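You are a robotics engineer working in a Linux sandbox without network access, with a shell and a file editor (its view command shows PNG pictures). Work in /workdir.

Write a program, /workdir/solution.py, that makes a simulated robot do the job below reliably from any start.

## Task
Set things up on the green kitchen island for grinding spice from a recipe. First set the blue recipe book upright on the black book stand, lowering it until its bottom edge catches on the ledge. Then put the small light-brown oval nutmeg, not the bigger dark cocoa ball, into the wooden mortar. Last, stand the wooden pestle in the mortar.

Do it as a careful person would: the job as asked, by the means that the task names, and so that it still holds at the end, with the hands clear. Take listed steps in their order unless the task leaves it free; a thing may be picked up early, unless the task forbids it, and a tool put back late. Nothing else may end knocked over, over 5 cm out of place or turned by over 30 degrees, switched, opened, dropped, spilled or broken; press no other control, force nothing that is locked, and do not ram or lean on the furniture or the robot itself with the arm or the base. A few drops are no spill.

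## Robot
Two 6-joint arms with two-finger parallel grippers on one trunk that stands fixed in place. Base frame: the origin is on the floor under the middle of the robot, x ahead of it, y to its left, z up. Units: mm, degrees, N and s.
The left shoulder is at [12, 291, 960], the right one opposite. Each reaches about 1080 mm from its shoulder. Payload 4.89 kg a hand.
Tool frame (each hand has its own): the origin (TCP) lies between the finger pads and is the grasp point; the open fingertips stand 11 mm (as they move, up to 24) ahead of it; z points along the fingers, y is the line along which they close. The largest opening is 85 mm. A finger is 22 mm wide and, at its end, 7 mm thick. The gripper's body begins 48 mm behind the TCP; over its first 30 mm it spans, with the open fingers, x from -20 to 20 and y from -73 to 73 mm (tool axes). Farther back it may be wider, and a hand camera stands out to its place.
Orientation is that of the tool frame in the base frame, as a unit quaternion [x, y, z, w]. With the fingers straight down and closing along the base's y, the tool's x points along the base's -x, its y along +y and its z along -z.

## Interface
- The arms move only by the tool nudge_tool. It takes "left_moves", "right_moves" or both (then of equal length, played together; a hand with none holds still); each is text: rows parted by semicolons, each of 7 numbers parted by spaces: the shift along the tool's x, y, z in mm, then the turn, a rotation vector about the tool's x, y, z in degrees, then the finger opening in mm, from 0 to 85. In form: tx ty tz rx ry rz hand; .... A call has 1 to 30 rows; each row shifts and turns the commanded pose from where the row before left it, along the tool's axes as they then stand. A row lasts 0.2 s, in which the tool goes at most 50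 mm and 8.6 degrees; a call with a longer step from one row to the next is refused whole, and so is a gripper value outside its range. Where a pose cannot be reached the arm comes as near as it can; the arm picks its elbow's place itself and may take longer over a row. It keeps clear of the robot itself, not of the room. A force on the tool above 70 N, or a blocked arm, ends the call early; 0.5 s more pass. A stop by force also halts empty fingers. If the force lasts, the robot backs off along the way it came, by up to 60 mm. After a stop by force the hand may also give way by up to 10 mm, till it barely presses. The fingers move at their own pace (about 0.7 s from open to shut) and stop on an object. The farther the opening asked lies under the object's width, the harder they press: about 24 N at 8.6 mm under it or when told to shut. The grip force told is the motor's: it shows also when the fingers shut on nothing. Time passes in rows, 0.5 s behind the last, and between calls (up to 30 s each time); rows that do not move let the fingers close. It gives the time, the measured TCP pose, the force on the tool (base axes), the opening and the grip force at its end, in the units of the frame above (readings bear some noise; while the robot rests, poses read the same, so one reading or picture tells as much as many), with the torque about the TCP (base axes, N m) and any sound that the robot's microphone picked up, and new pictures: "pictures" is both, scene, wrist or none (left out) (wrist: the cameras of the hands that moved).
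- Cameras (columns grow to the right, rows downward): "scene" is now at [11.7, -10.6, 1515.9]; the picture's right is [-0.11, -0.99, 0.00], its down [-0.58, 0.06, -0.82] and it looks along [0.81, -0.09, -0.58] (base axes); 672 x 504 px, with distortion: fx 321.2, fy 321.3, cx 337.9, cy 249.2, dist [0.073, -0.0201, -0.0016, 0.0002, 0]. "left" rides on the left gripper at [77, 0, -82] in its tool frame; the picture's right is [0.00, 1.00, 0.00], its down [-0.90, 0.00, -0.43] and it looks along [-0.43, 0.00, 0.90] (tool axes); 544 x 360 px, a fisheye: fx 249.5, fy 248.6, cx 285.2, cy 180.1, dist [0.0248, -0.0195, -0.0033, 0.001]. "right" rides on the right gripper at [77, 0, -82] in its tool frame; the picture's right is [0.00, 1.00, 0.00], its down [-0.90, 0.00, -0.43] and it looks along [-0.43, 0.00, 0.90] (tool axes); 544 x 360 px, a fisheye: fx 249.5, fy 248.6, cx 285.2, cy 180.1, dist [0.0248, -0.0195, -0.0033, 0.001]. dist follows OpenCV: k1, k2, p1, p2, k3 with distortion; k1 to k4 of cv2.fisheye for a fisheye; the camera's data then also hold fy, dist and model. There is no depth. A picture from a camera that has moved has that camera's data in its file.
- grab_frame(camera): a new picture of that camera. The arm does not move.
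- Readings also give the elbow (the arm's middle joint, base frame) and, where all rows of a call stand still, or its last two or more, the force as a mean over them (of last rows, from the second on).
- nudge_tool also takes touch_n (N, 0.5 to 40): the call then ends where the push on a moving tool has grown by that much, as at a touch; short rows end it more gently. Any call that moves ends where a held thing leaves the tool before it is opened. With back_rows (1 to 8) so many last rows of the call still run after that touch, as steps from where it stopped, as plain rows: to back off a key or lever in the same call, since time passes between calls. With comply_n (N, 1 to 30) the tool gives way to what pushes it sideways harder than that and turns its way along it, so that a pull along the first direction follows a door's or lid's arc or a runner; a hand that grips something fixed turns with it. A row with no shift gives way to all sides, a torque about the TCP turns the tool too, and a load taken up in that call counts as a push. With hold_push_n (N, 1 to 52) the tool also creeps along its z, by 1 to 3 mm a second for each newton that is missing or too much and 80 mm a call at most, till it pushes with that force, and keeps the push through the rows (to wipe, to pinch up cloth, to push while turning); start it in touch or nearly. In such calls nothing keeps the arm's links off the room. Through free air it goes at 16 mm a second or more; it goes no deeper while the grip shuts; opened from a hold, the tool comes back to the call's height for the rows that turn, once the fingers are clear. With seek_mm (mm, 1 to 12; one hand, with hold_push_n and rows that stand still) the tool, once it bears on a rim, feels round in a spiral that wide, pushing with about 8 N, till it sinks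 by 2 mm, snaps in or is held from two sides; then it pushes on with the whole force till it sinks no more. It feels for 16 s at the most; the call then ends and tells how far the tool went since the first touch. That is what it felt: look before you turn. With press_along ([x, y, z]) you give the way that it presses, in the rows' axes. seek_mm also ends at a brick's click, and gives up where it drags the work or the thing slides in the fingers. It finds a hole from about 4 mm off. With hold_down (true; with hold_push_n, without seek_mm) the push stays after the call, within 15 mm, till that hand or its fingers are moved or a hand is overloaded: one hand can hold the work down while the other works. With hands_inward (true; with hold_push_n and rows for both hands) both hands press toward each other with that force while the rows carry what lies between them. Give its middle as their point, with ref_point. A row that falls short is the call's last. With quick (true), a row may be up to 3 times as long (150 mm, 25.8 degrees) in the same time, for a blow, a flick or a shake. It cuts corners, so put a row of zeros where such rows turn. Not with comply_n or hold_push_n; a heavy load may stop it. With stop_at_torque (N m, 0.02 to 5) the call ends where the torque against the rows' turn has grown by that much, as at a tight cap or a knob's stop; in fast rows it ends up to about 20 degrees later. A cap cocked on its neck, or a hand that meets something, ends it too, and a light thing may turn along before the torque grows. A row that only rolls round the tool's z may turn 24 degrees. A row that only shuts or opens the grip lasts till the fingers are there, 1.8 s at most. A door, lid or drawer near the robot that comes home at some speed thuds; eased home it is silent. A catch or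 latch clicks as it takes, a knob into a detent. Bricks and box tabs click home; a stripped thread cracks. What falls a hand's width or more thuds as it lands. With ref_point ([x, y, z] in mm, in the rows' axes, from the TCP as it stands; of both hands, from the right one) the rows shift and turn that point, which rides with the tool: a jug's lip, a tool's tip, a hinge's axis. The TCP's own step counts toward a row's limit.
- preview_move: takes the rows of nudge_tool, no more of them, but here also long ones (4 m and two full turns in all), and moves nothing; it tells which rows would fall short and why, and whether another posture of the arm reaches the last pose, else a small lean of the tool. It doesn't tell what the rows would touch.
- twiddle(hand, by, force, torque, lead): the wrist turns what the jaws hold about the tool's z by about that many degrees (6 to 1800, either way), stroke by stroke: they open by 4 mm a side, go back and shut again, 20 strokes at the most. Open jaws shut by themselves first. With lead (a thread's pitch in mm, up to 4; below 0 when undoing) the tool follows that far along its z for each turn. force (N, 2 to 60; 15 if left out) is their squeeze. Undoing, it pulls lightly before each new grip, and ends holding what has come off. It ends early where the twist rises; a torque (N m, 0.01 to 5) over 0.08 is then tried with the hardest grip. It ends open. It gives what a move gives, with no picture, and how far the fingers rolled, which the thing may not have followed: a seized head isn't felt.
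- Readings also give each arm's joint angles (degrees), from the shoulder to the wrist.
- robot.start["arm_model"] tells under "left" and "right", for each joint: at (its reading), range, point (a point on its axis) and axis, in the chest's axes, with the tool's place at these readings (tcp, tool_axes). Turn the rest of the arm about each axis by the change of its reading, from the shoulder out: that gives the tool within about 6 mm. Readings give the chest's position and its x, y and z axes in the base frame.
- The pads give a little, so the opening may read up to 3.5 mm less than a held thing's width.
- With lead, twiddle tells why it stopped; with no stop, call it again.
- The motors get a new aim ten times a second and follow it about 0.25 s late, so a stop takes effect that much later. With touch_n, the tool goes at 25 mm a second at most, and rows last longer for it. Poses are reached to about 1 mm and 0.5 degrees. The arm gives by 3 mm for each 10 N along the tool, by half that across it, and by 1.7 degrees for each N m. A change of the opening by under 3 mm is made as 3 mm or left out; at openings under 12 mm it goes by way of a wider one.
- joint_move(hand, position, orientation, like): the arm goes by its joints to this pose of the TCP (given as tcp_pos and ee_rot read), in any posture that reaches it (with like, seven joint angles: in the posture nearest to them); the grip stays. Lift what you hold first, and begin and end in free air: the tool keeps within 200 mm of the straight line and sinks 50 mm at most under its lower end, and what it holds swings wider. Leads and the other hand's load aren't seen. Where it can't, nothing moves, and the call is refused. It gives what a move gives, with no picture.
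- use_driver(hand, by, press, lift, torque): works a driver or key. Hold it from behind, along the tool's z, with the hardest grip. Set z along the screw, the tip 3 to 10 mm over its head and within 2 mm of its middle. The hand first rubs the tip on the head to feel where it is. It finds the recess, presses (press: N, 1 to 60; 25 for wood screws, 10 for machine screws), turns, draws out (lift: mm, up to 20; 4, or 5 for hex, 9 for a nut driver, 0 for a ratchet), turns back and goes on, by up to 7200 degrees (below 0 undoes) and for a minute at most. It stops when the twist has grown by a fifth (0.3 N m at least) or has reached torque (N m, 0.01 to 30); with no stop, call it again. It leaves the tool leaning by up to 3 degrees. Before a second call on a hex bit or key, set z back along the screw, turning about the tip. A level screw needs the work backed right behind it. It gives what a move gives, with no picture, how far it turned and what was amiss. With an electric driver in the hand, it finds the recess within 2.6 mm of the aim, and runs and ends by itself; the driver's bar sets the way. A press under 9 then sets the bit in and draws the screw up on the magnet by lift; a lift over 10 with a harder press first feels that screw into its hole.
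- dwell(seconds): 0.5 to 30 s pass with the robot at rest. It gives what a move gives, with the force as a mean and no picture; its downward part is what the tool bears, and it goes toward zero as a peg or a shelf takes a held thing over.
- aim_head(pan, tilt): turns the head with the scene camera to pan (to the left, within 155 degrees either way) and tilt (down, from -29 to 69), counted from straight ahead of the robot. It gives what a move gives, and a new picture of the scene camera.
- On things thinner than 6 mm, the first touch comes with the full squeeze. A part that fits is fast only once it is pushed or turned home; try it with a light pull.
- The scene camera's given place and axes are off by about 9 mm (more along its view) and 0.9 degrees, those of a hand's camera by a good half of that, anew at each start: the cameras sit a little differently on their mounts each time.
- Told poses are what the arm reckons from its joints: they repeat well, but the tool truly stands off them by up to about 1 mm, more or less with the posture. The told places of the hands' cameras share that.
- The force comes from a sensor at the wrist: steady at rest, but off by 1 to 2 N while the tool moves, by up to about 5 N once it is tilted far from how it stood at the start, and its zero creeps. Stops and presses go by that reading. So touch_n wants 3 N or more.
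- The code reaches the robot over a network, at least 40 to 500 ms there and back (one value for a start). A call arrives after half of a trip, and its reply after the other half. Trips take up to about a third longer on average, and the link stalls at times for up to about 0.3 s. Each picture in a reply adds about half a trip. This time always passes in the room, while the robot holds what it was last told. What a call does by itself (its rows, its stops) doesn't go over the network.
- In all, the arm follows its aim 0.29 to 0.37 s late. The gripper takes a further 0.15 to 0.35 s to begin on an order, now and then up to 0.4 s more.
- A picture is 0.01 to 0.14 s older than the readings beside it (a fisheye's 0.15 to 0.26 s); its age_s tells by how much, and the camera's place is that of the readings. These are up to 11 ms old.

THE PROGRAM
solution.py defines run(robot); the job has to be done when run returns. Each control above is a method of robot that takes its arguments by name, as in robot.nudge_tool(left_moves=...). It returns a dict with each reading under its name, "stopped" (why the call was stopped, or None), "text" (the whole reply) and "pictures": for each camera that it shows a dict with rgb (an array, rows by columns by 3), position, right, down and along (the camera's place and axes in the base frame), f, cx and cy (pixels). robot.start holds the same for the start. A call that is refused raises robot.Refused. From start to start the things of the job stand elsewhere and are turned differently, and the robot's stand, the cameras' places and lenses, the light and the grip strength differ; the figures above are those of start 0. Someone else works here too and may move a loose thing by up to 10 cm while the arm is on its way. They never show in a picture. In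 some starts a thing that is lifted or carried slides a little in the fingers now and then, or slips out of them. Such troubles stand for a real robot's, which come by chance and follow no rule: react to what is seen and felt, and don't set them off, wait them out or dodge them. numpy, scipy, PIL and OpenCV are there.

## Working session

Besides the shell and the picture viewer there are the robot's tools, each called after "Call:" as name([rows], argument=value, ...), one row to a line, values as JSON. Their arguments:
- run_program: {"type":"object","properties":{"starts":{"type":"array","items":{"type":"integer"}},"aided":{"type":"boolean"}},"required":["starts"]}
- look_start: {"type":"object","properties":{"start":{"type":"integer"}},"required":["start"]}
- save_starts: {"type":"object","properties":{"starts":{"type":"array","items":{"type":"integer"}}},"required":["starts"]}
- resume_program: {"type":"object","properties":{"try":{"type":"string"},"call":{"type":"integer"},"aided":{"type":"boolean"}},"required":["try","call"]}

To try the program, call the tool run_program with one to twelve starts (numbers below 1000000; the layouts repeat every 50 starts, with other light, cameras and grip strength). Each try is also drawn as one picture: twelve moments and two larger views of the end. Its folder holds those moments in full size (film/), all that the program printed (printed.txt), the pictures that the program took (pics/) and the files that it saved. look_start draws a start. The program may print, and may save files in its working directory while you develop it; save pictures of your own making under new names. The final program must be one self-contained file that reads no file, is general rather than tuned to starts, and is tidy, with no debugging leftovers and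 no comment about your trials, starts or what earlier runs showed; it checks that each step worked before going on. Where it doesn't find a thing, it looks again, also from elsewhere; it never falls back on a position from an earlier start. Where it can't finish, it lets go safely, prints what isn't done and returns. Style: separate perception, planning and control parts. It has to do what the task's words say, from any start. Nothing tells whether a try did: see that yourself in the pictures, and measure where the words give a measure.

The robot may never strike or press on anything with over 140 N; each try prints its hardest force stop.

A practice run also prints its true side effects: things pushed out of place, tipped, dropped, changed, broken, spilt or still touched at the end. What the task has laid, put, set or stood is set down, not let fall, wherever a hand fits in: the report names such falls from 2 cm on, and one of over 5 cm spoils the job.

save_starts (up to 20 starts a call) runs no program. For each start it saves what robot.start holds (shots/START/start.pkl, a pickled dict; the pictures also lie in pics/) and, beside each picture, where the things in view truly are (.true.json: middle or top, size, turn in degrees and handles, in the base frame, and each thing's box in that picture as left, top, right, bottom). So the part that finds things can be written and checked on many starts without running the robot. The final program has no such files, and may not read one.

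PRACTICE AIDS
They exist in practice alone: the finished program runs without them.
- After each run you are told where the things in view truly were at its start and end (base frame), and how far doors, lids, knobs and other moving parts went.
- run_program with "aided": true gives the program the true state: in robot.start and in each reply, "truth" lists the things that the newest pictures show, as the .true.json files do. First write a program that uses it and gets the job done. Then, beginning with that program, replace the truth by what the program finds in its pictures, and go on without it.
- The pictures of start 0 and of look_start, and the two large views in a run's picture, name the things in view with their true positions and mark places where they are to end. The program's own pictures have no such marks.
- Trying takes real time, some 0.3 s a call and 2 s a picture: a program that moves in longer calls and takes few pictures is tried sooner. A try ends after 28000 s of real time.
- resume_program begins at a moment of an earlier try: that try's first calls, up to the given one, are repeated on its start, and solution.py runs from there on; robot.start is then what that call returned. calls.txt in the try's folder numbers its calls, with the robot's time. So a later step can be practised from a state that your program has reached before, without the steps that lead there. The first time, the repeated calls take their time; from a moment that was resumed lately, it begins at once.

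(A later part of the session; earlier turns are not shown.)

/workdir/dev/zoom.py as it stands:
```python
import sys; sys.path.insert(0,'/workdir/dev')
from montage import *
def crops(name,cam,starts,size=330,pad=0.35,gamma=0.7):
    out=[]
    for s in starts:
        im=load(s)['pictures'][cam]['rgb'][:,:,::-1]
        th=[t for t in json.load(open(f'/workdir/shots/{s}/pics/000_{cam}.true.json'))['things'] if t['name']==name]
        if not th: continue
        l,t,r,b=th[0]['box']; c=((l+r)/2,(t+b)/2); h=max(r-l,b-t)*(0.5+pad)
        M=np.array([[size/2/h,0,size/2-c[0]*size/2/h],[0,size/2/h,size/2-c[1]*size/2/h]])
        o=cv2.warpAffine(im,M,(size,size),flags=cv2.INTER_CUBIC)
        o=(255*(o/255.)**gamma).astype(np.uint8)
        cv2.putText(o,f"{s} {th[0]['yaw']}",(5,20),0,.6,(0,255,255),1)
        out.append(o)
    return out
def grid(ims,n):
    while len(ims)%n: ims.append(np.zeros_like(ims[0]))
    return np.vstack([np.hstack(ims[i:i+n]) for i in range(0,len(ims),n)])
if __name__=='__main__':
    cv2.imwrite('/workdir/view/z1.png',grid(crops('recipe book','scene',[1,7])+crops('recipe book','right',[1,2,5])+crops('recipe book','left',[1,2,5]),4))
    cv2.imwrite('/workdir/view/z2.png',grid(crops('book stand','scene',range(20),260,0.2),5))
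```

Call:
run_program(starts=[15,14,10,18], aided=true)

```text
start 15: the program ran to its end; ended at 84 s after 44 calls; force stops 0; side effects: none; picture: runs/007_start15/film.png
truly, at the start (base frame, mm): recipe book middle [588.0, -290.0, 1048.0], turned -90.0 degrees; book stand middle [828.0, 40.0, 1041.0], turned 172.0 degrees; nutmeg middle [579.0, 99.0, 950.0], turned -131.0 degrees; wooden mortar middle [669.0, 324.0, 993.0], turned -3.0 degrees; pestle middle [759.0, 464.0, 961.0], turned -180.0 degrees; soup pot middle [530.0, -290.0, 1020.0], turned 90.0 degrees
truly, at the end (base frame, mm): recipe book middle [588.0, -290.0, 1048.0], turned -90.0 degrees; book stand middle [828.0, 40.0, 1041.0], turned 172.0 degrees; wooden mortar middle [669.0, 324.0, 993.0], turned -3.0 degrees; pestle middle [686.0, 321.0, 1075.0], turned -6.0 degrees; cocoa ball middle [520.0, 330.0, 956.0], turned 90.0 degrees; lid middle [710.0, 570.0, 1052.0], turned -100.0 degrees; red peas storage jar middle [710.0, 570.0, 999.0], turned -100.0 degrees; swizzle paddle middle [875.0, 280.0, 945.0], turned 94.0 degrees; lid middle [790.0, 665.0, 1052.0], turned -100.0 degrees; soup pot middle [530.0, -290.0, 1020.0], turned 90.0 degrees; corn storage jar middle [790.0, 665.0, 999.0], turned -100.0 degrees; water jug middle [906.0, 560.0, 1013.0], turned -180.0 degrees
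truly, parts that move: left island drawer slides from 0 (shut) to 343 (open) mm: 0 at the start, 0 to 0 on the way, 0 at the end
left grip 28 28.3 0.1 [0.1, 0.3, 0.3] None
left grip 22 22.5 0.1 [0.3, 0.4, 0.7] None
left grip 19 19.5 1.5 [0.3, 0.3, 0.6] None
left grip 19 19.5 1.3 [0.4, 0.5, 0.7] None
    up nutmeg [ -91. -224. 1111.] -131.0 1 gap 19.5 1.3
    over nutmeg [ 6.00e+00 -1.00e+00  1.09e+03] 171.0 14 gap 19.5 1.4
stopped stopped in row 10 (left hand): the force on the tool changed
    in nutmeg [-20.   4. 994.] 171.0 6 gap 19.5 0.6
left grip 28 27.5 0.0 [0.5, 0.1, 0.8] None
    done nutmeg [-15.   3. 990.] -179.0 0 gap 27.5 0.3
left grip 0 27.3 43.5 [-0.8, 0.1, 0.8] None
    held pestle [  30.  141. 1160.] -180.0 9 gap 27.3 43.8
[19.32032365 -3.86406473  0.        ] [ -9.   4.   0. 121. 179.  75. -11.]
    over pestle [  20.   -3. 1172.] 7.0 88 gap 27.3 44.1
    near pestle [  19.   -4. 1087.] -15.0 88 gap 27.3 42.7
stopped stopped in row 6 (left hand): the force on the tool changed 
    in pestle [  20.   -4. 1075.] -15.0 88 gap 27.3 43.6
left grip 50 50.0 0.0 [-1.4, 0.3, -0.5] None
    open pestle [  17.   -3. 1075.] -27.0 90 gap 50.0 0.0
    back pestle [  17.   -3. 1075.] -6.0 90 gap 50.0 0.0
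    end pestle [  17.   -3. 1075.] -6.0 90 gap 50.0 0.0
    end nutmeg [-17.   1. 990.] -163.0 12 gap 50.0 0.0

start 14: the program ran to its end; ended at 100 s after 44 calls; force stops 0; side effects: none; picture: runs/007_start14/film.png
truly, at the start (base frame, mm): recipe book middle [588.0, -390.0, 1048.0], turned -90.0 degrees; book stand middle [822.0, -109.0, 1041.0], turned -155.0 degrees; nutmeg middle [502.0, 342.0, 950.0], turned 66.0 degrees; wooden mortar middle [704.0, 132.0, 993.0], turned -22.0 degrees; pestle middle [759.0, 364.0, 961.0], turned -180.0 degrees; cocoa ball middle [520.0, 230.0, 956.0], turned 90.0 degrees
truly, at the end (base frame, mm): recipe book middle [588.0, -390.0, 1048.0], turned -90.0 degrees; book stand middle [822.0, -109.0, 1041.0], turned -155.0 degrees; wooden mortar middle [704.0, 132.0, 993.0], turned -22.0 degrees; pestle middle [720.0, 119.0, 1075.0], turned 147.0 degrees; cocoa ball middle [520.0, 230.0, 956.0], turned 90.0 degrees; swizzle paddle middle [875.0, 180.0, 945.0], turned 94.0 degrees; lid middle [710.0, 470.0, 1052.0], turned -100.0 degrees; red peas storage jar middle [710.0, 470.0, 999.0], turned -100.0 degrees; soup pot middle [530.0, -390.0, 1020.0], turned 90.0 degrees; orange half middle [1010.0, 188.0, 973.0], turned 90.0 degrees; orange half middle [1010.0, 100.0, 973.0], turned 90.0 degrees; orange half middle [1010.0, 276.0, 973.0], turned 90.0 degrees; water jug middle [906.0, 460.0, 1013.0], turned -180.0 degrees; wooden board middle [1030.0, 190.0, 948.0], turned 93.0 degrees; lid middle [790.0, 565.0, 1052.0], turned -100.0 degrees
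truly, parts that move: left island drawer slides from 0 (shut) to 343 (open) mm: 0 at the start, 0 to 0 on the way, 0 at the end
left grip 26 26.5 0.1 [0.0, 0.1, 0.4] None
left grip 20 20.5 0.1 [0.4, 0.1, 0.1] None
left grip 17 19.2 6.1 [0.2, -0.2, 0.1] None
left grip 17 19.2 6.0 [0.0, 0.1, 0.4] None
    up nutmeg [-202.  209. 1110.] 65.0 0 gap 19.2 5.9
    over nutmeg [   7.   -2. 1090.] -25.0 14 gap 19.2 6.1
stopped stopped in row 10 (left hand): the force on the tool changed
    in nutmeg [-18.   8. 987.] -24.0 9 gap 19.2 5.9
left grip 28 28.8 0.2 [0.4, 0.1, 0.2] None
    done nutmeg [-12.  10. 990.] -26.0 18 gap 28.8 0.0
left grip 0 27.2 19.8 [-1.3, 0.0, -0.4] None
    held pestle [  -5.  233. 1160.] -180.0 11 gap 27.2 19.9
[ 14.88774479 -12.40645399   0.        ] [ 10.  16.   0. 107. 177.  78.  -8.]
    over pestle [  14.  -15. 1172.] 151.0 96 gap 27.2 20.2
    near pestle [  16.  -13. 1092.] 155.0 96 gap 27.2 19.3
stopped stopped in row 9 (left hand): the force on the tool changed 
    in pestle [  16.  -14. 1075.] 169.0 91 gap 27.2 19.8
left grip 50 49.5 0.0 [0.0, 0.5, -0.4] None
    open pestle [  16.  -13. 1075.] 147.0 91 gap 49.5 0.0
    back pestle [  16.  -13. 1075.] 147.0 91 gap 49.5 0.1
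    end pestle [  16.  -13. 1075.] 147.0 91 gap 49.5 0.1
    end nutmeg [-12.  11. 990.] -26.0 19 gap 49.5 0.1

start 10: the program ran to its end; ended at 83 s after 44 calls; force stops 0; side effects: none; picture: runs/007_start10/film.png
truly, at the start (base frame, mm): recipe book middle [588.0, -340.0, 1048.0], turned -90.0 degrees; book stand middle [796.0, -70.0, 1041.0], turned 5.0 degrees; nutmeg middle [577.0, -48.0, 950.0], turned 73.0 degrees; wooden mortar middle [676.0, 201.0, 993.0], turned 41.0 degrees; pestle middle [759.0, 414.0, 961.0], turned -180.0 degrees
truly, at the end (base frame, mm): recipe book middle [588.0, -340.0, 1048.0], turned -90.0 degrees; book stand middle [796.0, -70.0, 1041.0], turned 5.0 degrees; wooden mortar middle [676.0, 201.0, 993.0], turned 41.0 degrees; pestle middle [698.0, 195.0, 1075.0], turned 9.0 degrees; cocoa ball middle [520.0, 280.0, 956.0], turned 90.0 degrees; lid middle [710.0, 520.0, 1052.0], turned -100.0 degrees; swizzle paddle middle [875.0, 230.0, 945.0], turned 94.0 degrees; red peas storage jar middle [710.0, 520.0, 999.0], turned -100.0 degrees; soup pot middle [530.0, -340.0, 1020.0], turned 90.0 degrees; lid middle [790.0, 615.0, 1052.0], turned -100.0 degrees; orange half middle [1010.0, 238.0, 973.0], turned 90.0 degrees; orange half middle [1010.0, 150.0, 973.0], turned 90.0 degrees; water jug middle [906.0, 510.0, 1013.0], turned -180.0 degrees
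truly, parts that move: left island drawer slides from 0 (shut) to 343 (open) mm: 0 at the start, 0 to 0 on the way, 0 at the end
left grip 27 27.3 0.0 [-0.2, 0.2, 0.7] None
left grip 21 21.1 0.1 [-0.3, 0.0, 0.9] None
left grip 18 19.2 4.8 [-0.1, -0.2, 0.6] None
left grip 18 19.2 5.1 [-0.4, 0.1, 0.8] None
    up nutmeg [ -99. -248. 1111.] 73.0 0 gap 19.2 4.6
    over nutmeg [   9.   -4. 1088.] -20.0 15 gap 19.2 4.7
stopped stopped in row 8 (left hand): the force on the tool changed 
    in nutmeg [-16.   5. 987.] -20.0 12 gap 19.2 4.7
left grip 28 27.9 0.1 [-0.1, -0.2, 0.8] None
    done nutmeg [-16.   3. 990.] -17.0 20 gap 27.9 0.0
left grip 0 27.3 21.2 [-0.5, 0.7, 0.2] None
    held pestle [  23.  211. 1161.] -179.0 8 gap 27.3 22.1
[18.40052654 -3.45009873  0.        ] [  3.   9.   0. 116. 179.  76. -10.]
    over pestle [  20.   -5. 1170.] 164.0 100 gap 27.3 21.7
    near pestle [  19.   -5. 1090.] 165.0 97 gap 27.3 21.6
stopped stopped in row 7 (left hand): the force on the tool changed 
    in pestle [  18.   -5. 1075.] 165.0 93 gap 27.3 21.4
left grip 50 50.5 0.1 [-0.4, 1.6, -0.3] None
    open pestle [  22.   -6. 1075.] -33.0 90 gap 50.5 0.1
    back pestle [  22.   -6. 1075.] 10.0 90 gap 50.5 0.0
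    end pestle [  22.   -6. 1075.] 9.0 90 gap 50.5 0.0
    end nutmeg [-18.   3. 990.] -15.0 21 gap 50.5 0.0

start 18: the program ran to its end; ended at 80 s after 44 calls; force stops 0; side effects: none; picture: runs/007_start18/film.png
truly, at the start (base frame, mm): recipe book middle [588.0, -340.0, 1048.0], turned -90.0 degrees; book stand middle [762.0, -61.0, 1041.0], turned 73.0 degrees; nutmeg middle [462.0, 269.0, 950.0], turned 180.0 degrees; wooden mortar middle [704.0, 219.0, 993.0], turned 38.0 degrees; pestle middle [759.0, 413.0, 961.0], turned -180.0 degrees
truly, at the end (base frame, mm): recipe book middle [588.0, -340.0, 1048.0], turned -90.0 degrees; book stand middle [762.0, -61.0, 1041.0], turned 73.0 degrees; wooden mortar middle [704.0, 219.0, 993.0], turned 38.0 degrees; pestle middle [742.0, 226.0, 1048.0], turned 22.0 degrees; cocoa ball middle [520.0, 280.0, 956.0], turned 90.0 degrees; lid middle [710.0, 520.0, 1052.0], turned -100.0 degrees; swizzle paddle middle [875.0, 230.0, 945.0], turned 94.0 degrees; red peas storage jar middle [710.0, 520.0, 999.0], turned -100.0 degrees; soup pot middle [530.0, -340.0, 1020.0], turned 90.0 degrees; lid middle [790.0, 615.0, 1052.0], turned -100.0 degrees; orange half middle [1010.0, 238.0, 973.0], turned 90.0 degrees; water jug middle [906.0, 510.0, 1013.0], turned -180.0 degrees; orange half middle [1010.0, 326.0, 973.0], turned 90.0 degrees; orange half middle [1010.0, 150.0, 973.0], turned 90.0 degrees; corn storage jar middle [790.0, 615.0, 999.0], turned -100.0 degrees; wooden board middle [1030.0, 240.0, 948.0], turned 93.0 degrees
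left grip 25 25.2 0.0 [0.0, 0.0, 0.7] None
left grip 19 20.1 0.7 [0.0, 0.4, 0.4] None
left grip 16 19.2 7.9 [-0.3, 0.4, 0.7] None
left grip 16 19.2 8.1 [-0.2, 0.2, 0.6] None
    up nutmeg [-243.   50. 1110.] 179.0 0 gap 19.2 7.8
    over nutmeg [ 6.00e+00 -1.00e+00  1.09e+03] 162.0 14 gap 19.2 7.8
stopped stopped in row 10 (left hand): the force on the tool changed
    in nutmeg [-18.   6. 987.] 162.0 13 gap 19.2 8.3
left grip 28 28.5 0.0 [0.0, 0.5, 0.4] None
    done nutmeg [-17.   2. 990.] 160.0 28 gap 28.5 0.0
left grip 0 27.3 20.9 [-0.2, -0.8, -0.1] None
    held pestle [  -4.  193. 1161.] -179.0 9 gap 27.3 21.4
[17.76027115 -2.08944366  0.        ] [  1.  12.   0. 113. 178.  77. -10.]
    over pestle [ 1.800e+01 -1.000e+00  1.164e+03] -78.0 90 gap 27.3 21.0
    near pestle [  18.   -2. 1084.] -55.0 89 gap 27.3 20.7
stopped stopped in row 6 (left hand): the force on the tool changed 
    in pestle [  18.   -2. 1075.] -54.0 89 gap 27.3 21.0
left grip 50 50.4 0.0 [-0.3, -1.4, 0.5] None
    open pestle [  42.    4. 1074.] 10.0 76 gap 50.4 0.0
    back pestle [  38.    7. 1048.] 22.0 45 gap 50.4 0.1
    end pestle [  38.    7. 1048.] 22.0 45 gap 50.4 0.1
    end nutmeg [-25.  17. 990.] 77.0 45 gap 50.4 0.1
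```

```bash
cd /workdir; ls; ls dev runs; cat dev/base.py; cat dev/cam.py
```

```text
dev
pics
runs
shots
solution.py
start0
view
dev:
base.py
cam.py
fing.py
fing2.py
fing3.py
he.py
he2.py
meas.py
montage.py
reach.py
reach2.py
refcal.pkl
seg.pkl
sf2.py
shapefit.py
showshots.py
tab.py
v8.pkl
x1.py
x2.py
x3.py
x4.py
x5.py
zoom.py

runs:
003_start8
004_start18
004_start2
004_start30
004_start4
004_start5
005_start14
005_start15
006_start15
007_start10
007_start14
007_start15
007_start18
import math, pickle
import cv2
import numpy as np
from scipy.spatial.transform import Rotation

VERBOSE = False
UP = np.array([0.0, 0.0, 1.0])
def unit(v):
    v = np.asarray(v, float); return v / np.linalg.norm(v)
def rot(axis, deg):
    return Rotation.from_rotvec(unit(axis) * math.radians(deg)).as_matrix()
def pose(R, p):
    T = np.eye(4); T[:3, :3] = R; T[:3, 3] = p; return T
def frame(z, x):
    z = unit(z); x = unit(np.asarray(x, float) - np.dot(x, z) * z)
    return np.column_stack([x, np.cross(z, x), z])
def heading(deg):
    return np.array([math.cos(math.radians(deg)), math.sin(math.radians(deg)), 0.0])
SIDE = {'left': 1, 'right': -1}
def fk(hand, q):
    s = SIDE[hand]; q1, q2, _, q4, q5, q6, q7 = np.radians(q)
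    f = np.array([math.cos(q1), -s * math.sin(q1), 0]); l = np.cross(UP, f)
    t = q2 + q4 - q5
    a = f * math.cos(t) - UP * math.sin(t); d = -f * math.sin(t) - UP * math.cos(t)
    W = np.array([60, 420 * s, 960.]) + f * (425 * math.sin(q2) + 392 * math.sin(q2 + q4)) + UP * (425 * math.cos(q2) + 392 * math.cos(q2 + q4)) + 100 * a - s * 134 * l
    z = -s * l * math.cos(q6) + d * math.sin(q6)
    x = rot(-s * z, math.degrees(q7)) @ -a
    return pose(frame(z, x), W + 242 * z)
def ik(hand, T, flip=1):
    s = SIDE[hand]; z = T[:3, 2]
    W = T[:3, 3] - 242 * z - np.array([60, 420 * s, 960.])
    r = math.hypot(W[0], W[1])
    if r < 140: return None
    psi = math.atan2(W[1], W[0]) + s * math.asin(134 / r)
    f = np.array([math.cos(psi), math.sin(psi), 0]); l = np.cross(UP, f)
    q6 = flip * math.acos(np.clip(-s * z @ l, -1, 1))
    t = math.atan2(-flip * z @ f, -flip * z[2])
    a = f * math.cos(t) - UP * math.sin(t)
    P = W - 100 * a; u, v = P @ f, P[2]
    c = (u * u + v * v - 425 ** 2 - 392 ** 2) / (2 * 425 * 392)
    if abs(c) > 1: return None
    q4 = math.acos(c); q2 = math.atan2(u, v) - math.atan2(392 * math.sin(q4), 425 + 392 * c)
    q7 = math.atan2(-s * z @ np.cross(-a, T[:3, 0]), -a @ T[:3, 0])
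    q = np.degrees([-s * psi, q2, 0, q4, q2 + q4 - t, q6, q7])
    q[4] = (q[4] + 76) % 360 - 76
    return q
CAM = pose(np.array([[0, 1, 0], [-0.9018, 0, -0.4322], [-0.4322, 0, 0.9018]]).T, [77, 0, -82])
def look_pose(eye, target, xdir):
    """tool pose with the camera at eye looking at target; xdir ~ tool x"""
    al = unit(np.asarray(target, float) - eye); dn = unit(-np.asarray(xdir, float) + np.dot(xdir, al) * al)
    return pose(np.column_stack([np.cross(dn, al), dn, al]), eye) @ np.linalg.inv(CAM)
class Bot:
    def __init__(s, robot):
        s.r = robot; s.last = robot.start; s.gap = {'left': 85, 'right': 85}; s.truth = {}
        s.note(robot.start)
    def note(s, rep):
        s.last = {**s.last, **rep}
        for t in rep.get('truth', []) or []:
            if isinstance(t, dict): s.truth[t['name']] = t
        return rep
    def T(s, h):
        return pose(Rotation.from_quat(s.last[h + '_ee_rot']).as_matrix(), s.last[h + '_tcp_pos'])
    def rows(s, h, goals, step=45, turn=8):
        A = s.T(h); P = [A]
        for B in goals:
            rv = Rotation.from_matrix(A[:3, :3].T @ B[:3, :3]).as_rotvec()
            n = max(1, math.ceil(max(np.linalg.norm(B[:3, 3] - A[:3, 3]) / step, math.degrees(np.linalg.norm(rv)) / turn)))
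            for i in range(1, n + 1):
                P.append(pose(A[:3, :3] @ Rotation.from_rotvec(rv * i / n).as_matrix(), A[:3, 3] + (B[:3, 3] - A[:3, 3]) * i / n))
            A = B
        out = []
        for A, B in zip(P, P[1:]):
            D = np.linalg.inv(A) @ B
            out.append(' '.join('%.3f' % v for v in [*D[:3, 3], *Rotation.from_matrix(D[:3, :3]).as_rotvec(degrees=True), s.gap[h]]))
        return out
    def move(s, h, *goals, step=45, turn=8, **kw):
        rows = s.rows(h, goals, step, turn)
        for i in range(0, len(rows), 30):
            rep = s.note(s.r.nudge_tool(**{h + '_moves': ';'.join(rows[i:i + 30])}, **kw))
            if rep['stopped']: print('stopped', rep['stopped']); break
        E = np.linalg.inv(goals[-1]) @ s.T(h)
        if VERBOSE: print(h, 't', rep['t'], 'at', rep[h + '_tcp_pos'], 'err', E[:3, 3].round(1), Rotation.from_matrix(E[:3, :3]).as_rotvec(degrees=True).round(1), 'F', rep[h + '_wrist_force'], 'M', rep[h + '_torque'], 'gap', rep[h + '_finger_gap'])
        return rep
    def grip(s, h, gap):
        s.gap[h] = gap
        rep = s.note(s.r.nudge_tool(**{h + '_moves': '0 0 0 0 0 0 %g' % gap}))
        print(h, 'grip', gap, rep[h + '_finger_gap'], rep[h + '_grip_force'], rep[h + '_wrist_force'], rep['stopped'])
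        return rep
    def snap(s, cam):
        rep = s.note(s.r.grab_frame(camera=cam))
        return rep['pictures'][cam]
import sys; sys.path.insert(0,'/workdir/dev')
from base import *
from zoom import *
class View:
    def __init__(s,p):
        s.rgb=p['rgb']; s.p=np.array(p['position'],float)
        U,_,V=np.linalg.svd(np.column_stack([p['right'],p['down'],p['along']])); s.R=U@V
        s.f=np.array([p['f'],p['fy']]); s.c=np.array([p['cx'],p['cy']]); s.k=np.array(p['dist']); s.fish=p['model']=='fisheye'
    def project(s,P):
        Q=(np.asarray(P,float)-s.p)@s.R; k=s.k
        if s.fish:
            r=np.hypot(Q[...,0],Q[...,1])+1e-9; th=np.arctan2(r,Q[...,2]); t2=th*th
            d=th*(1+t2*(k[0]+t2*(k[1]+t2*(k[2]+t2*k[3]))))
            return Q[...,:2]*(d/r)[...,None]*s.f+s.c
        x,y=Q[...,0]/Q[...,2],Q[...,1]/Q[...,2]; r2=x*x+y*y; g=1+r2*(k[0]+r2*(k[1]+r2*k[4]))
        return np.stack([x*g+2*k[2]*x*y+k[3]*(r2+2*x*x),y*g+k[2]*(r2+2*y*y)+2*k[3]*x*y],-1)*s.f+s.c
    def rays(s,uv):
        uv=np.asarray(uv,float); K=np.array([[s.f[0],0,s.c[0]],[0,s.f[1],s.c[1]],[0,0,1]])
        n=(cv2.fisheye.undistortPoints if s.fish else cv2.undistortPoints)(uv.reshape(-1,1,2),K,s.k).reshape(uv.shape)
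        d=np.concatenate([n,np.ones(n.shape[:-1]+(1,))],-1)@s.R.T
        return d/np.linalg.norm(d,axis=-1,keepdims=True)
    def onplane(s,uv,z):
        d=s.rays(uv); return s.p+d*((z-s.p[2])/d[...,2])[...,None]
```

```bash
cd /workdir; cat dev/x4.py; cat dev/x5.py; cat dev/montage.py dev/zoom.py dev/he.py dev/meas.py
```

```text
def grasp(phi,a,cs,depth=12):
    z=np.array([math.sin(math.radians(phi)),0,-math.cos(math.radians(phi))]); y=np.array([0,cs,0.])
    return pose(np.column_stack([np.cross(y,z),y,z]),[a,0,115-depth])
def sh(T,d): return pose(T[:3,:3],T[:3,3]+d)
def jm(b,h,T,n=None):
    q0=ik(h,b.T(h)); q1=ik(h,T); print('jm',None if q1 is None else q1.round())
    n=int(abs(q1-q0).max()/5)+2
    return b.move(h,*[fk(h,q0+(q1-q0)*i/n) for i in range(1,n+1)])
def run(robot):
    global VERBOSE; VERBOSE=True
    b = Bot(robot); tr = b.truth; X = np.array([1., 0, 0]); shots=[]
    def snap(c,tag):
        p=dict(b.snap(c)); p['tag']=tag; p['hand']=c; p['tool']={h:b.T(h) for h in SIDE}; p['truth']=dict(tr); shots.append(p); pickle.dump(shots, open('shots.pkl', 'wb'))
    def say(n): print('   ',n,tr[n]['centre'],tr[n]['yaw'],tr[n]['tilt'])
    B=pose(rot(UP,-90)@rot([1,0,0],-30),tr['recipe book']['centre'])
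    jm(b,'left', look_pose([500,380,1380],tr['book stand']['centre'],-heading(-45)))
    robot.aim_head(pan=0, tilt=35)
    h='right'; G=grasp(-65,58,1,12)
    if (B@G)[2,0]<0: G=grasp(-65,58,-1,12)
    T=B@G; pre=sh(T,B[:3,2]*60); b.gap[h]=45
    jm(b,h,sh(pre,[0,0,30])); b.move(h,pre); snap(h,'pre'); b.move(h,T,step=15); b.grip(h,0)
    U=pose(rot(UP,-90)@rot([1,0,0],-10),B[:3,3]+[-60,0,200])
    b.move(h,sh(T,[-10,0,30]),U@G,step=25); snap(h,'held'); snap('left','held'); say('recipe book')
    def place(tilt,y,lift):
        st=tr['book stand']
        return pose(rot(UP,st['yaw']),[*st['centre'][:2],940+lift])@pose(rot([1,0,0],-tilt),[0,y,8])@pose(np.eye(3),[0,-8,115])
    P=place(18,-36,190); P[:3,3]=[600,-60,1248]
    jm(b,h,P@G); snap('left','held'); snap('scene','held'); say('recipe book'); say('book stand')
    b.move(h,place(18,-36,120)@G) if ik(h,place(18,-36,120)@G) is not None else None
    b.move(h,place(18,-36,40)@G,step=20)
    for c in ('left','right','scene'): snap(c,'hover')
    say('recipe book'); say('book stand')
    b.move(h,place(18,-36,-10)@G,step=5,touch_n=4); snap('left','down'); say('recipe book'); say('book stand')
    b.grip(h,28); snap('left','open'); say('recipe book')
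    T=b.T(h); n=place(18,0,0)[:3,1]; b.move(h,sh(T,n*5),sh(T,n*5-T[:3,2]*20+UP*15),sh(T,n*5-T[:3,2]*70+UP*40),step=8); snap('left','done'); snap('right','done'); say('recipe book'); say('book stand')
    b.gap[h]=85; jm(b,h,look_pose([480,-250,1380],tr['wooden mortar']['centre'],-heading(50)))
    h='left'; nut=np.array(tr['nutmeg']['centre']); yaw=(tr['nutmeg']['yaw']+90)%180-90
    T=pose(frame(-UP,-heading(yaw)),[*nut[:2],967]); b.gap[h]=50
    jm(b,h,sh(T,[0,0,180])); b.move(h,sh(T,[0,0,50])); snap(h,'nut'); say('nutmeg'); T[:2,3]=tr['nutmeg']['centre'][:2]; b.move(h,sh(T,[0,0,50]),T,step=12); b.grip(h,0); snap(h,'nutheld')
    b.move(h,sh(T,[0,0,160])); m=np.array([*tr['wooden mortar']['centre'][:2],963.])
    e=unit((m-[60,420,0])*[1,1,0]); z=unit(-UP+e*.27); R=frame(z,-e)
    P=pose(R,m+e*17+UP*11-z*17); jm(b,h,sh(P,-z*130)); snap(h,'overmortar'); say('wooden mortar'); say('nutmeg')
    b.move(h,sh(P,-z*40),step=15); b.move(h,sh(P,z*6),step=4,touch_n=4); snap(h,'in'); say('nutmeg'); say('wooden mortar'); print(P[:3,3])
    b.move(h,sh(b.T(h),-z*2)); b.grip(h,30); b.move(h,sh(P,-z*130),step=15); snap(h,'nutdone'); say('nutmeg'); say('wooden mortar'); print(m+e*17)
    pc=np.array(tr['pestle']['centre']); PT=pose(frame(-X,UP),pc+[100,0,0]); be=50
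    z=unit([math.sin(math.radians(be)),0,-math.cos(math.radians(be))]); T=pose(frame(z,UP),pc+[-40,0,6]); b.gap[h]=50
    jm(b,h,sh(T,[-60,0,170])); b.move(h,sh(T,-z*60)); snap(h,'pes'); say('pestle'); b.move(h,T,step=12); b.grip(h,0); G=np.linalg.inv(PT)@b.T(h)
    b.move(h,sh(T,[-60,0,200]),step=25); snap(h,'pesheld'); snap('right','pesheld'); say('pestle')
    lam=24; ax=unit(UP-e*math.tan(math.radians(lam))); P=pose(frame(ax,e),m-e*6+UP*6)
    jm(b,h,sh(P,ax*120)@G); snap(h,'pesover'); snap('right','pesover'); say('pestle'); say('wooden mortar')
    b.move(h,sh(P,ax*25)@G,step=15); b.move(h,sh(P,-ax*12)@G,step=4,touch_n=4); snap(h,'pesin'); snap('right','pesin'); say('pestle'); print(P[:3,3]+ax*100)
    b.grip(h,45); snap('right','pesopen'); say('pestle'); T=b.T(h); b.move(h,sh(T,-T[:3,2]*50+UP*20),sh(T,-T[:3,2]*100+UP*20-e*40),step=12); robot.dwell(seconds=5); snap(h,'end'); snap('right','end'); say('pestle'); say('nutmeg')
def sh(T,d): return pose(T[:3,:3],T[:3,3]+d)
def jm(b,h,T,n=None):
    q0=ik(h,b.T(h)); q1=ik(h,T)
    n=int(abs(q1-q0).max()/5)+2
    return b.move(h,*[fk(h,q0+(q1-q0)*i/n) for i in range(1,n+1)])
def run(robot):
    b = Bot(robot); tr = b.truth; X = np.array([1., 0, 0]); shots=[]
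    def snap(c,tag):
        p=dict(b.snap(c)); p['tag']=tag; p['hand']=c; p['tool']={h:b.T(h) for h in SIDE}; p['truth']=dict(tr); shots.append(p); pickle.dump(shots, open('shots.pkl', 'wb'))
    def say(t,n):
        c=np.array(tr[n]['centre'])-[*tr['wooden mortar']['centre'][:2],0]; print('   ',t,n,c,tr[n]['yaw'],tr[n]['tilt'],'gap',b.last['left_finger_gap'],b.last['left_grip_force'])
    gap={(579,99):19,(502,342):17,(577,-48):18,(462,269):16}[tuple(int(a) for a in tr['nutmeg']['centre'][:2])]
    jm(b,'right',pose(frame(-UP,-X),[350,-450,1350])); robot.aim_head(pan=15, tilt=35)
    h='left'; nut=np.array(tr['nutmeg']['centre']); yaw=(tr['nutmeg']['yaw']+90)%180-90
    T=pose(frame(-UP,-heading(yaw)),[*nut[:2],967]); b.gap[h]=50
    jm(b,h,sh(T,[0,0,180])); b.move(h,sh(T,[0,0,50])); snap(h,'nut'); T[:2,3]=tr['nutmeg']['centre'][:2]; b.move(h,sh(T,[0,0,50]),T,step=12)
    for g in (gap+9,gap+3,gap,gap): b.grip(h,g)
    snap(h,'nutheld'); b.move(h,sh(T,[0,0,160])); snap(h,'nutup'); m=np.array([*tr['wooden mortar']['centre'][:2],972.]); say('up','nutmeg')
    e=unit((m-[60,420,0])*[1,1,0]); z=unit(-UP-e*.25); R=frame(z,-e)
    P=pose(R,m-e*20+UP*11-z*17); jm(b,h,sh(P,-z*110)); snap(h,'overmortar'); say('over','nutmeg')
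    b.move(h,sh(P,-z*30),step=15); r=b.move(h,sh(P,z*6),step=4,touch_n=3); snap(h,'in'); say('in','nutmeg')
    b.move(h,sh(b.T(h),-z*1)); b.grip(h,28); b.move(h,sh(P,-z*110),step=15); snap(h,'nutdone'); say('done','nutmeg')
    n=np.array(tr['nutmeg']['centre'])-m; n[2]=0; foot=m-unit(n)*max(8,min(20,35-np.linalg.norm(n)))
    pc=np.array(tr['pestle']['centre']); PT=pose(frame(-X,UP),pc+[100,0,0]); be=35
    z=unit([math.sin(math.radians(be)),0,-math.cos(math.radians(be))]); T=pose(frame(z,UP),pc+[-25,0,7]); b.gap[h]=50
    jm(b,h,sh(T,[-60,0,170])); b.move(h,sh(T,-z*60)); snap(h,'pes'); b.move(h,T,step=12); b.grip(h,0); G=np.linalg.inv(PT)@b.T(h)
    b.move(h,sh(T,[-60,0,200]),step=25); snap(h,'pesheld'); say('held','pestle')
    P=pose(frame(UP,-e),foot); print(foot-m, ik(h,P@G).round())
    jm(b,h,sh(P,UP*100)@G); snap(h,'pesover'); say('over','pestle')
    b.move(h,sh(P,UP*20)@G,step=15); snap(h,'pesnear'); say('near','pestle'); b.move(h,sh(P,-UP*12)@G,step=3,touch_n=3); snap(h,'pesin'); say('in','pestle')
    b.grip(h,50); snap(h,'pesopen'); say('open','pestle'); T=b.T(h); b.move(h,sh(T,-T[:3,2]*100),step=12); snap(h,'end');  say('back','pestle'); robot.dwell(seconds=15); snap(h,'end'); snap('scene','end'); say('end','pestle'); say('end','nutmeg')
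import pickle, json, sys, numpy as np, cv2
def load(s): return pickle.load(open(f'/workdir/shots/{s}/start.pkl','rb'))
def truth(s):
    out={}
    for c in ['scene','left','right']:
        for t in json.load(open(f'/workdir/shots/{s}/pics/000_{c}.true.json'))['things']:
            out.setdefault(t['name'],t)
    return out
if __name__=='__main__':
    for s in range(20):
        t=truth(s); d=load(s)
        print(s, d['head pan, tilt'], d['pictures']['scene']['position'], d['chest position'], d['left_tcp_pos'], d['right_tcp_pos'])
        for k,v in t.items(): print('    ',k,v['centre'],v['size'],v['yaw'],v['tilt'],v['foot_top_z'])
    for g in range(5):
        ims=[]
        for s in range(4*g,4*g+4):
            im=load(s)['pictures']['scene']['rgb'][:,:,::-1].copy()
            cv2.putText(im,str(s),(5,490),0,1,(0,255,255),2)
            ims.append(im)
        cv2.imwrite(f'/workdir/view/m{g}.png',np.vstack([np.hstack(ims[:2]),np.hstack(ims[2:])]))
import sys; sys.path.insert(0,'/workdir/dev')
from montage import *
def crops(name,cam,starts,size=330,pad=0.35,gamma=0.7):
    out=[]
    for s in starts:
        im=load(s)['pictures'][cam]['rgb'][:,:,::-1]
        th=[t for t in json.load(open(f'/workdir/shots/{s}/pics/000_{cam}.true.json'))['things'] if t['name']==name]
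        if not th: continue
        l,t,r,b=th[0]['box']; c=((l+r)/2,(t+b)/2); h=max(r-l,b-t)*(0.5+pad)
        M=np.array([[size/2/h,0,size/2-c[0]*size/2/h],[0,size/2/h,size/2-c[1]*size/2/h]])
        o=cv2.warpAffine(im,M,(size,size),flags=cv2.INTER_CUBIC)
        o=(255*(o/255.)**gamma).astype(np.uint8)
        cv2.putText(o,f"{s} {th[0]['yaw']}",(5,20),0,.6,(0,255,255),1)
        out.append(o)
    return out
def grid(ims,n):
    while len(ims)%n: ims.append(np.zeros_like(ims[0]))
    return np.vstack([np.hstack(ims[i:i+n]) for i in range(0,len(ims),n)])
if __name__=='__main__':
    cv2.imwrite('/workdir/view/z1.png',grid(crops('recipe book','scene',[1,7])+crops('recipe book','right',[1,2,5])+crops('recipe book','left',[1,2,5]),4))
    cv2.imwrite('/workdir/view/z2.png',grid(crops('book stand','scene',range(20),260,0.2),5))
import sys; sys.path.insert(0,'/workdir/dev')
from cam import *
from scipy.optimize import least_squares
import copy,time
def feats(v):
    g=cv2.cvtColor(v.rgb,cv2.COLOR_RGB2GRAY)
    m=np.zeros(g.shape,np.uint8); cv2.circle(m,(285,180),255,255,-1)
    cv2.fillPoly(m,[np.array([[30,360],[50,270],[150,205],[215,205],[205,300],[365,300],[355,205],[415,205],[520,270],[544,360]])],0)
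    g=(255*(g/255.)**.7).astype(np.uint8)
    k,d=cv2.SIFT_create(contrastThreshold=0.012).detectAndCompute(g,m)
    uv=np.array([a.pt for a in k]); d=np.sqrt(d/d.sum(1,keepdims=True))
    return v.rays(uv)@v.R,d.astype(np.float32)
def corrected(v,x):
    w=copy.copy(v); w.p=v.p+v.R@x[:3]; w.R=v.R@Rotation.from_rotvec(x[3:6],degrees=True).as_matrix(); return w
def epi(x,pairs):
    out=[]
    for a,b,ra,rb in pairs:
        A=corrected(a,x); B=corrected(b,x); da=ra@A.R.T; db=rb@B.R.T; t=unit(B.p-A.p)
        na=np.cross(t,da); nb=np.cross(t,db)
        out.append(np.sum(na*db,1)/np.sqrt(np.sum(na*na,1)+np.sum(nb*nb,1)+1e-9)*250)
    return np.concatenate(out)
def handeye(views,verbose=True):
    F=[feats(v) for v in views]; pairs=[]
    for i in range(len(views)):
        for j in range(i):
            if np.linalg.norm(views[i].p-views[j].p)<30: continue
            m=[a for a,b in cv2.BFMatcher().knnMatch(F[i][1],F[j][1],k=2) if a.distance<.8*b.distance]
            ra=F[i][0][[a.queryIdx for a in m]]; rb=F[j][0][[a.trainIdx for a in m]]
            if not len(m): continue
            ok=abs(epi(np.zeros(6),[(views[i],views[j],ra,rb)]))<10
            if verbose: print((i,j,int(ok.sum())),end=' ')
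            if ok.sum()>=8: pairs.append((views[i],views[j],ra[ok],rb[ok]))
    x=np.zeros(6)
    for sc in (3,1,.4):
        r=least_squares(lambda x:np.r_[epi(x,pairs),x/[5,5,5,.5,.5,.5]*.3],x,loss='cauchy',f_scale=sc); x=r.x
    e=epi(x,pairs)
    if verbose: print('\n',x.round(2),'med',np.median(abs(e)).round(2),'n',len(e),(abs(e)<1).sum(),'sd',(np.sqrt(np.diag(np.linalg.inv(r.jac.T@r.jac)))*.4).round(2))
    return x
if __name__=='__main__':
    sh=[View(p) for p in pickle.load(open('/workdir/runs/003_start8/shots.pkl','rb')) if p['model']=='fisheye']
    d=load(8); t=time.time()
    xr=handeye(sh[:5]+[View(d['pictures']['right'])]); xl=handeye(sh[5:13]+[View(d['pictures']['left'])]); print(time.time()-t)
    handeye(sh[5:9]); handeye(sh[9:13]); handeye(sh[:3]); 
    pickle.dump([corrected(v,xr) for v in sh[:5]]+[corrected(v,xl) for v in sh[5:]],open('/workdir/dev/v8.pkl','wb'))
import sys; sys.path.insert(0,'/workdir/dev')
from he import *
ref=pickle.load(open('/workdir/dev/refcal.pkl','rb'))
def data(s):
    sh,tr=pickle.load(open(f'/workdir/runs/004_start{s}/shots.pkl','rb')); V=[]
    for p in sh:
        v=View(p)
        if p['hand']!='scene': v=corrected(v,ref[s,p['hand']])
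        v.tag=p['tag']; v.hand=p['hand']; V.append(v)
    return V,tr
def box(T,lo,hi):
    c=np.array([[x,y,z] for x in (lo[0],hi[0]) for y in (lo[1],hi[1]) for z in (lo[2],hi[2])],float)@T[:3,:3].T+T[:3,3]
    return [np.linspace(c[i],c[j],12) for i in range(8) for j in range(i) if bin(i^j).count('1')==1]
def zoom(v,c,rad,lines,size=520,g=.55):
    u=v.project(c); h=rad/np.linalg.norm(c-v.p)*v.f[0]; k=size/2/h
    M=np.array([[k,0,size/2-u[0]*k],[0,k,size/2-u[1]*k]])
    o=cv2.warpAffine((255*(v.rgb[:,:,::-1]/255.)**g).astype(np.uint8),M,(size,size),flags=cv2.INTER_CUBIC)
    for L in lines:
        for p in (v.project(L)-u)*k+size/2: cv2.circle(o,tuple(int(round(a)) for a in p),1,(0,0,255),-1)
    return o
def stand_lines(T):
    P=T@pose(rot([1,0,0],-18),[0,-12,8])
    return box(T,(-90,-60,0),(90,60,8))+box(T,(-90,-60,0),(90,-54,30))+box(P,(-90,0,0),(90,6,204))
if __name__=='__main__':
    ims=[]
    for s in (5,18,30):
        V,tr=data(s); t=tr['book stand']; T=pose(rot(UP,t['yaw']),[*t['centre'][:2],940])
        for v in V:
            if v.tag=='stand': ims.append(zoom(v,np.array(t['centre']),170,stand_lines(T)))
    cv2.imwrite('/workdir/view/a.png',grid(ims,3))
```

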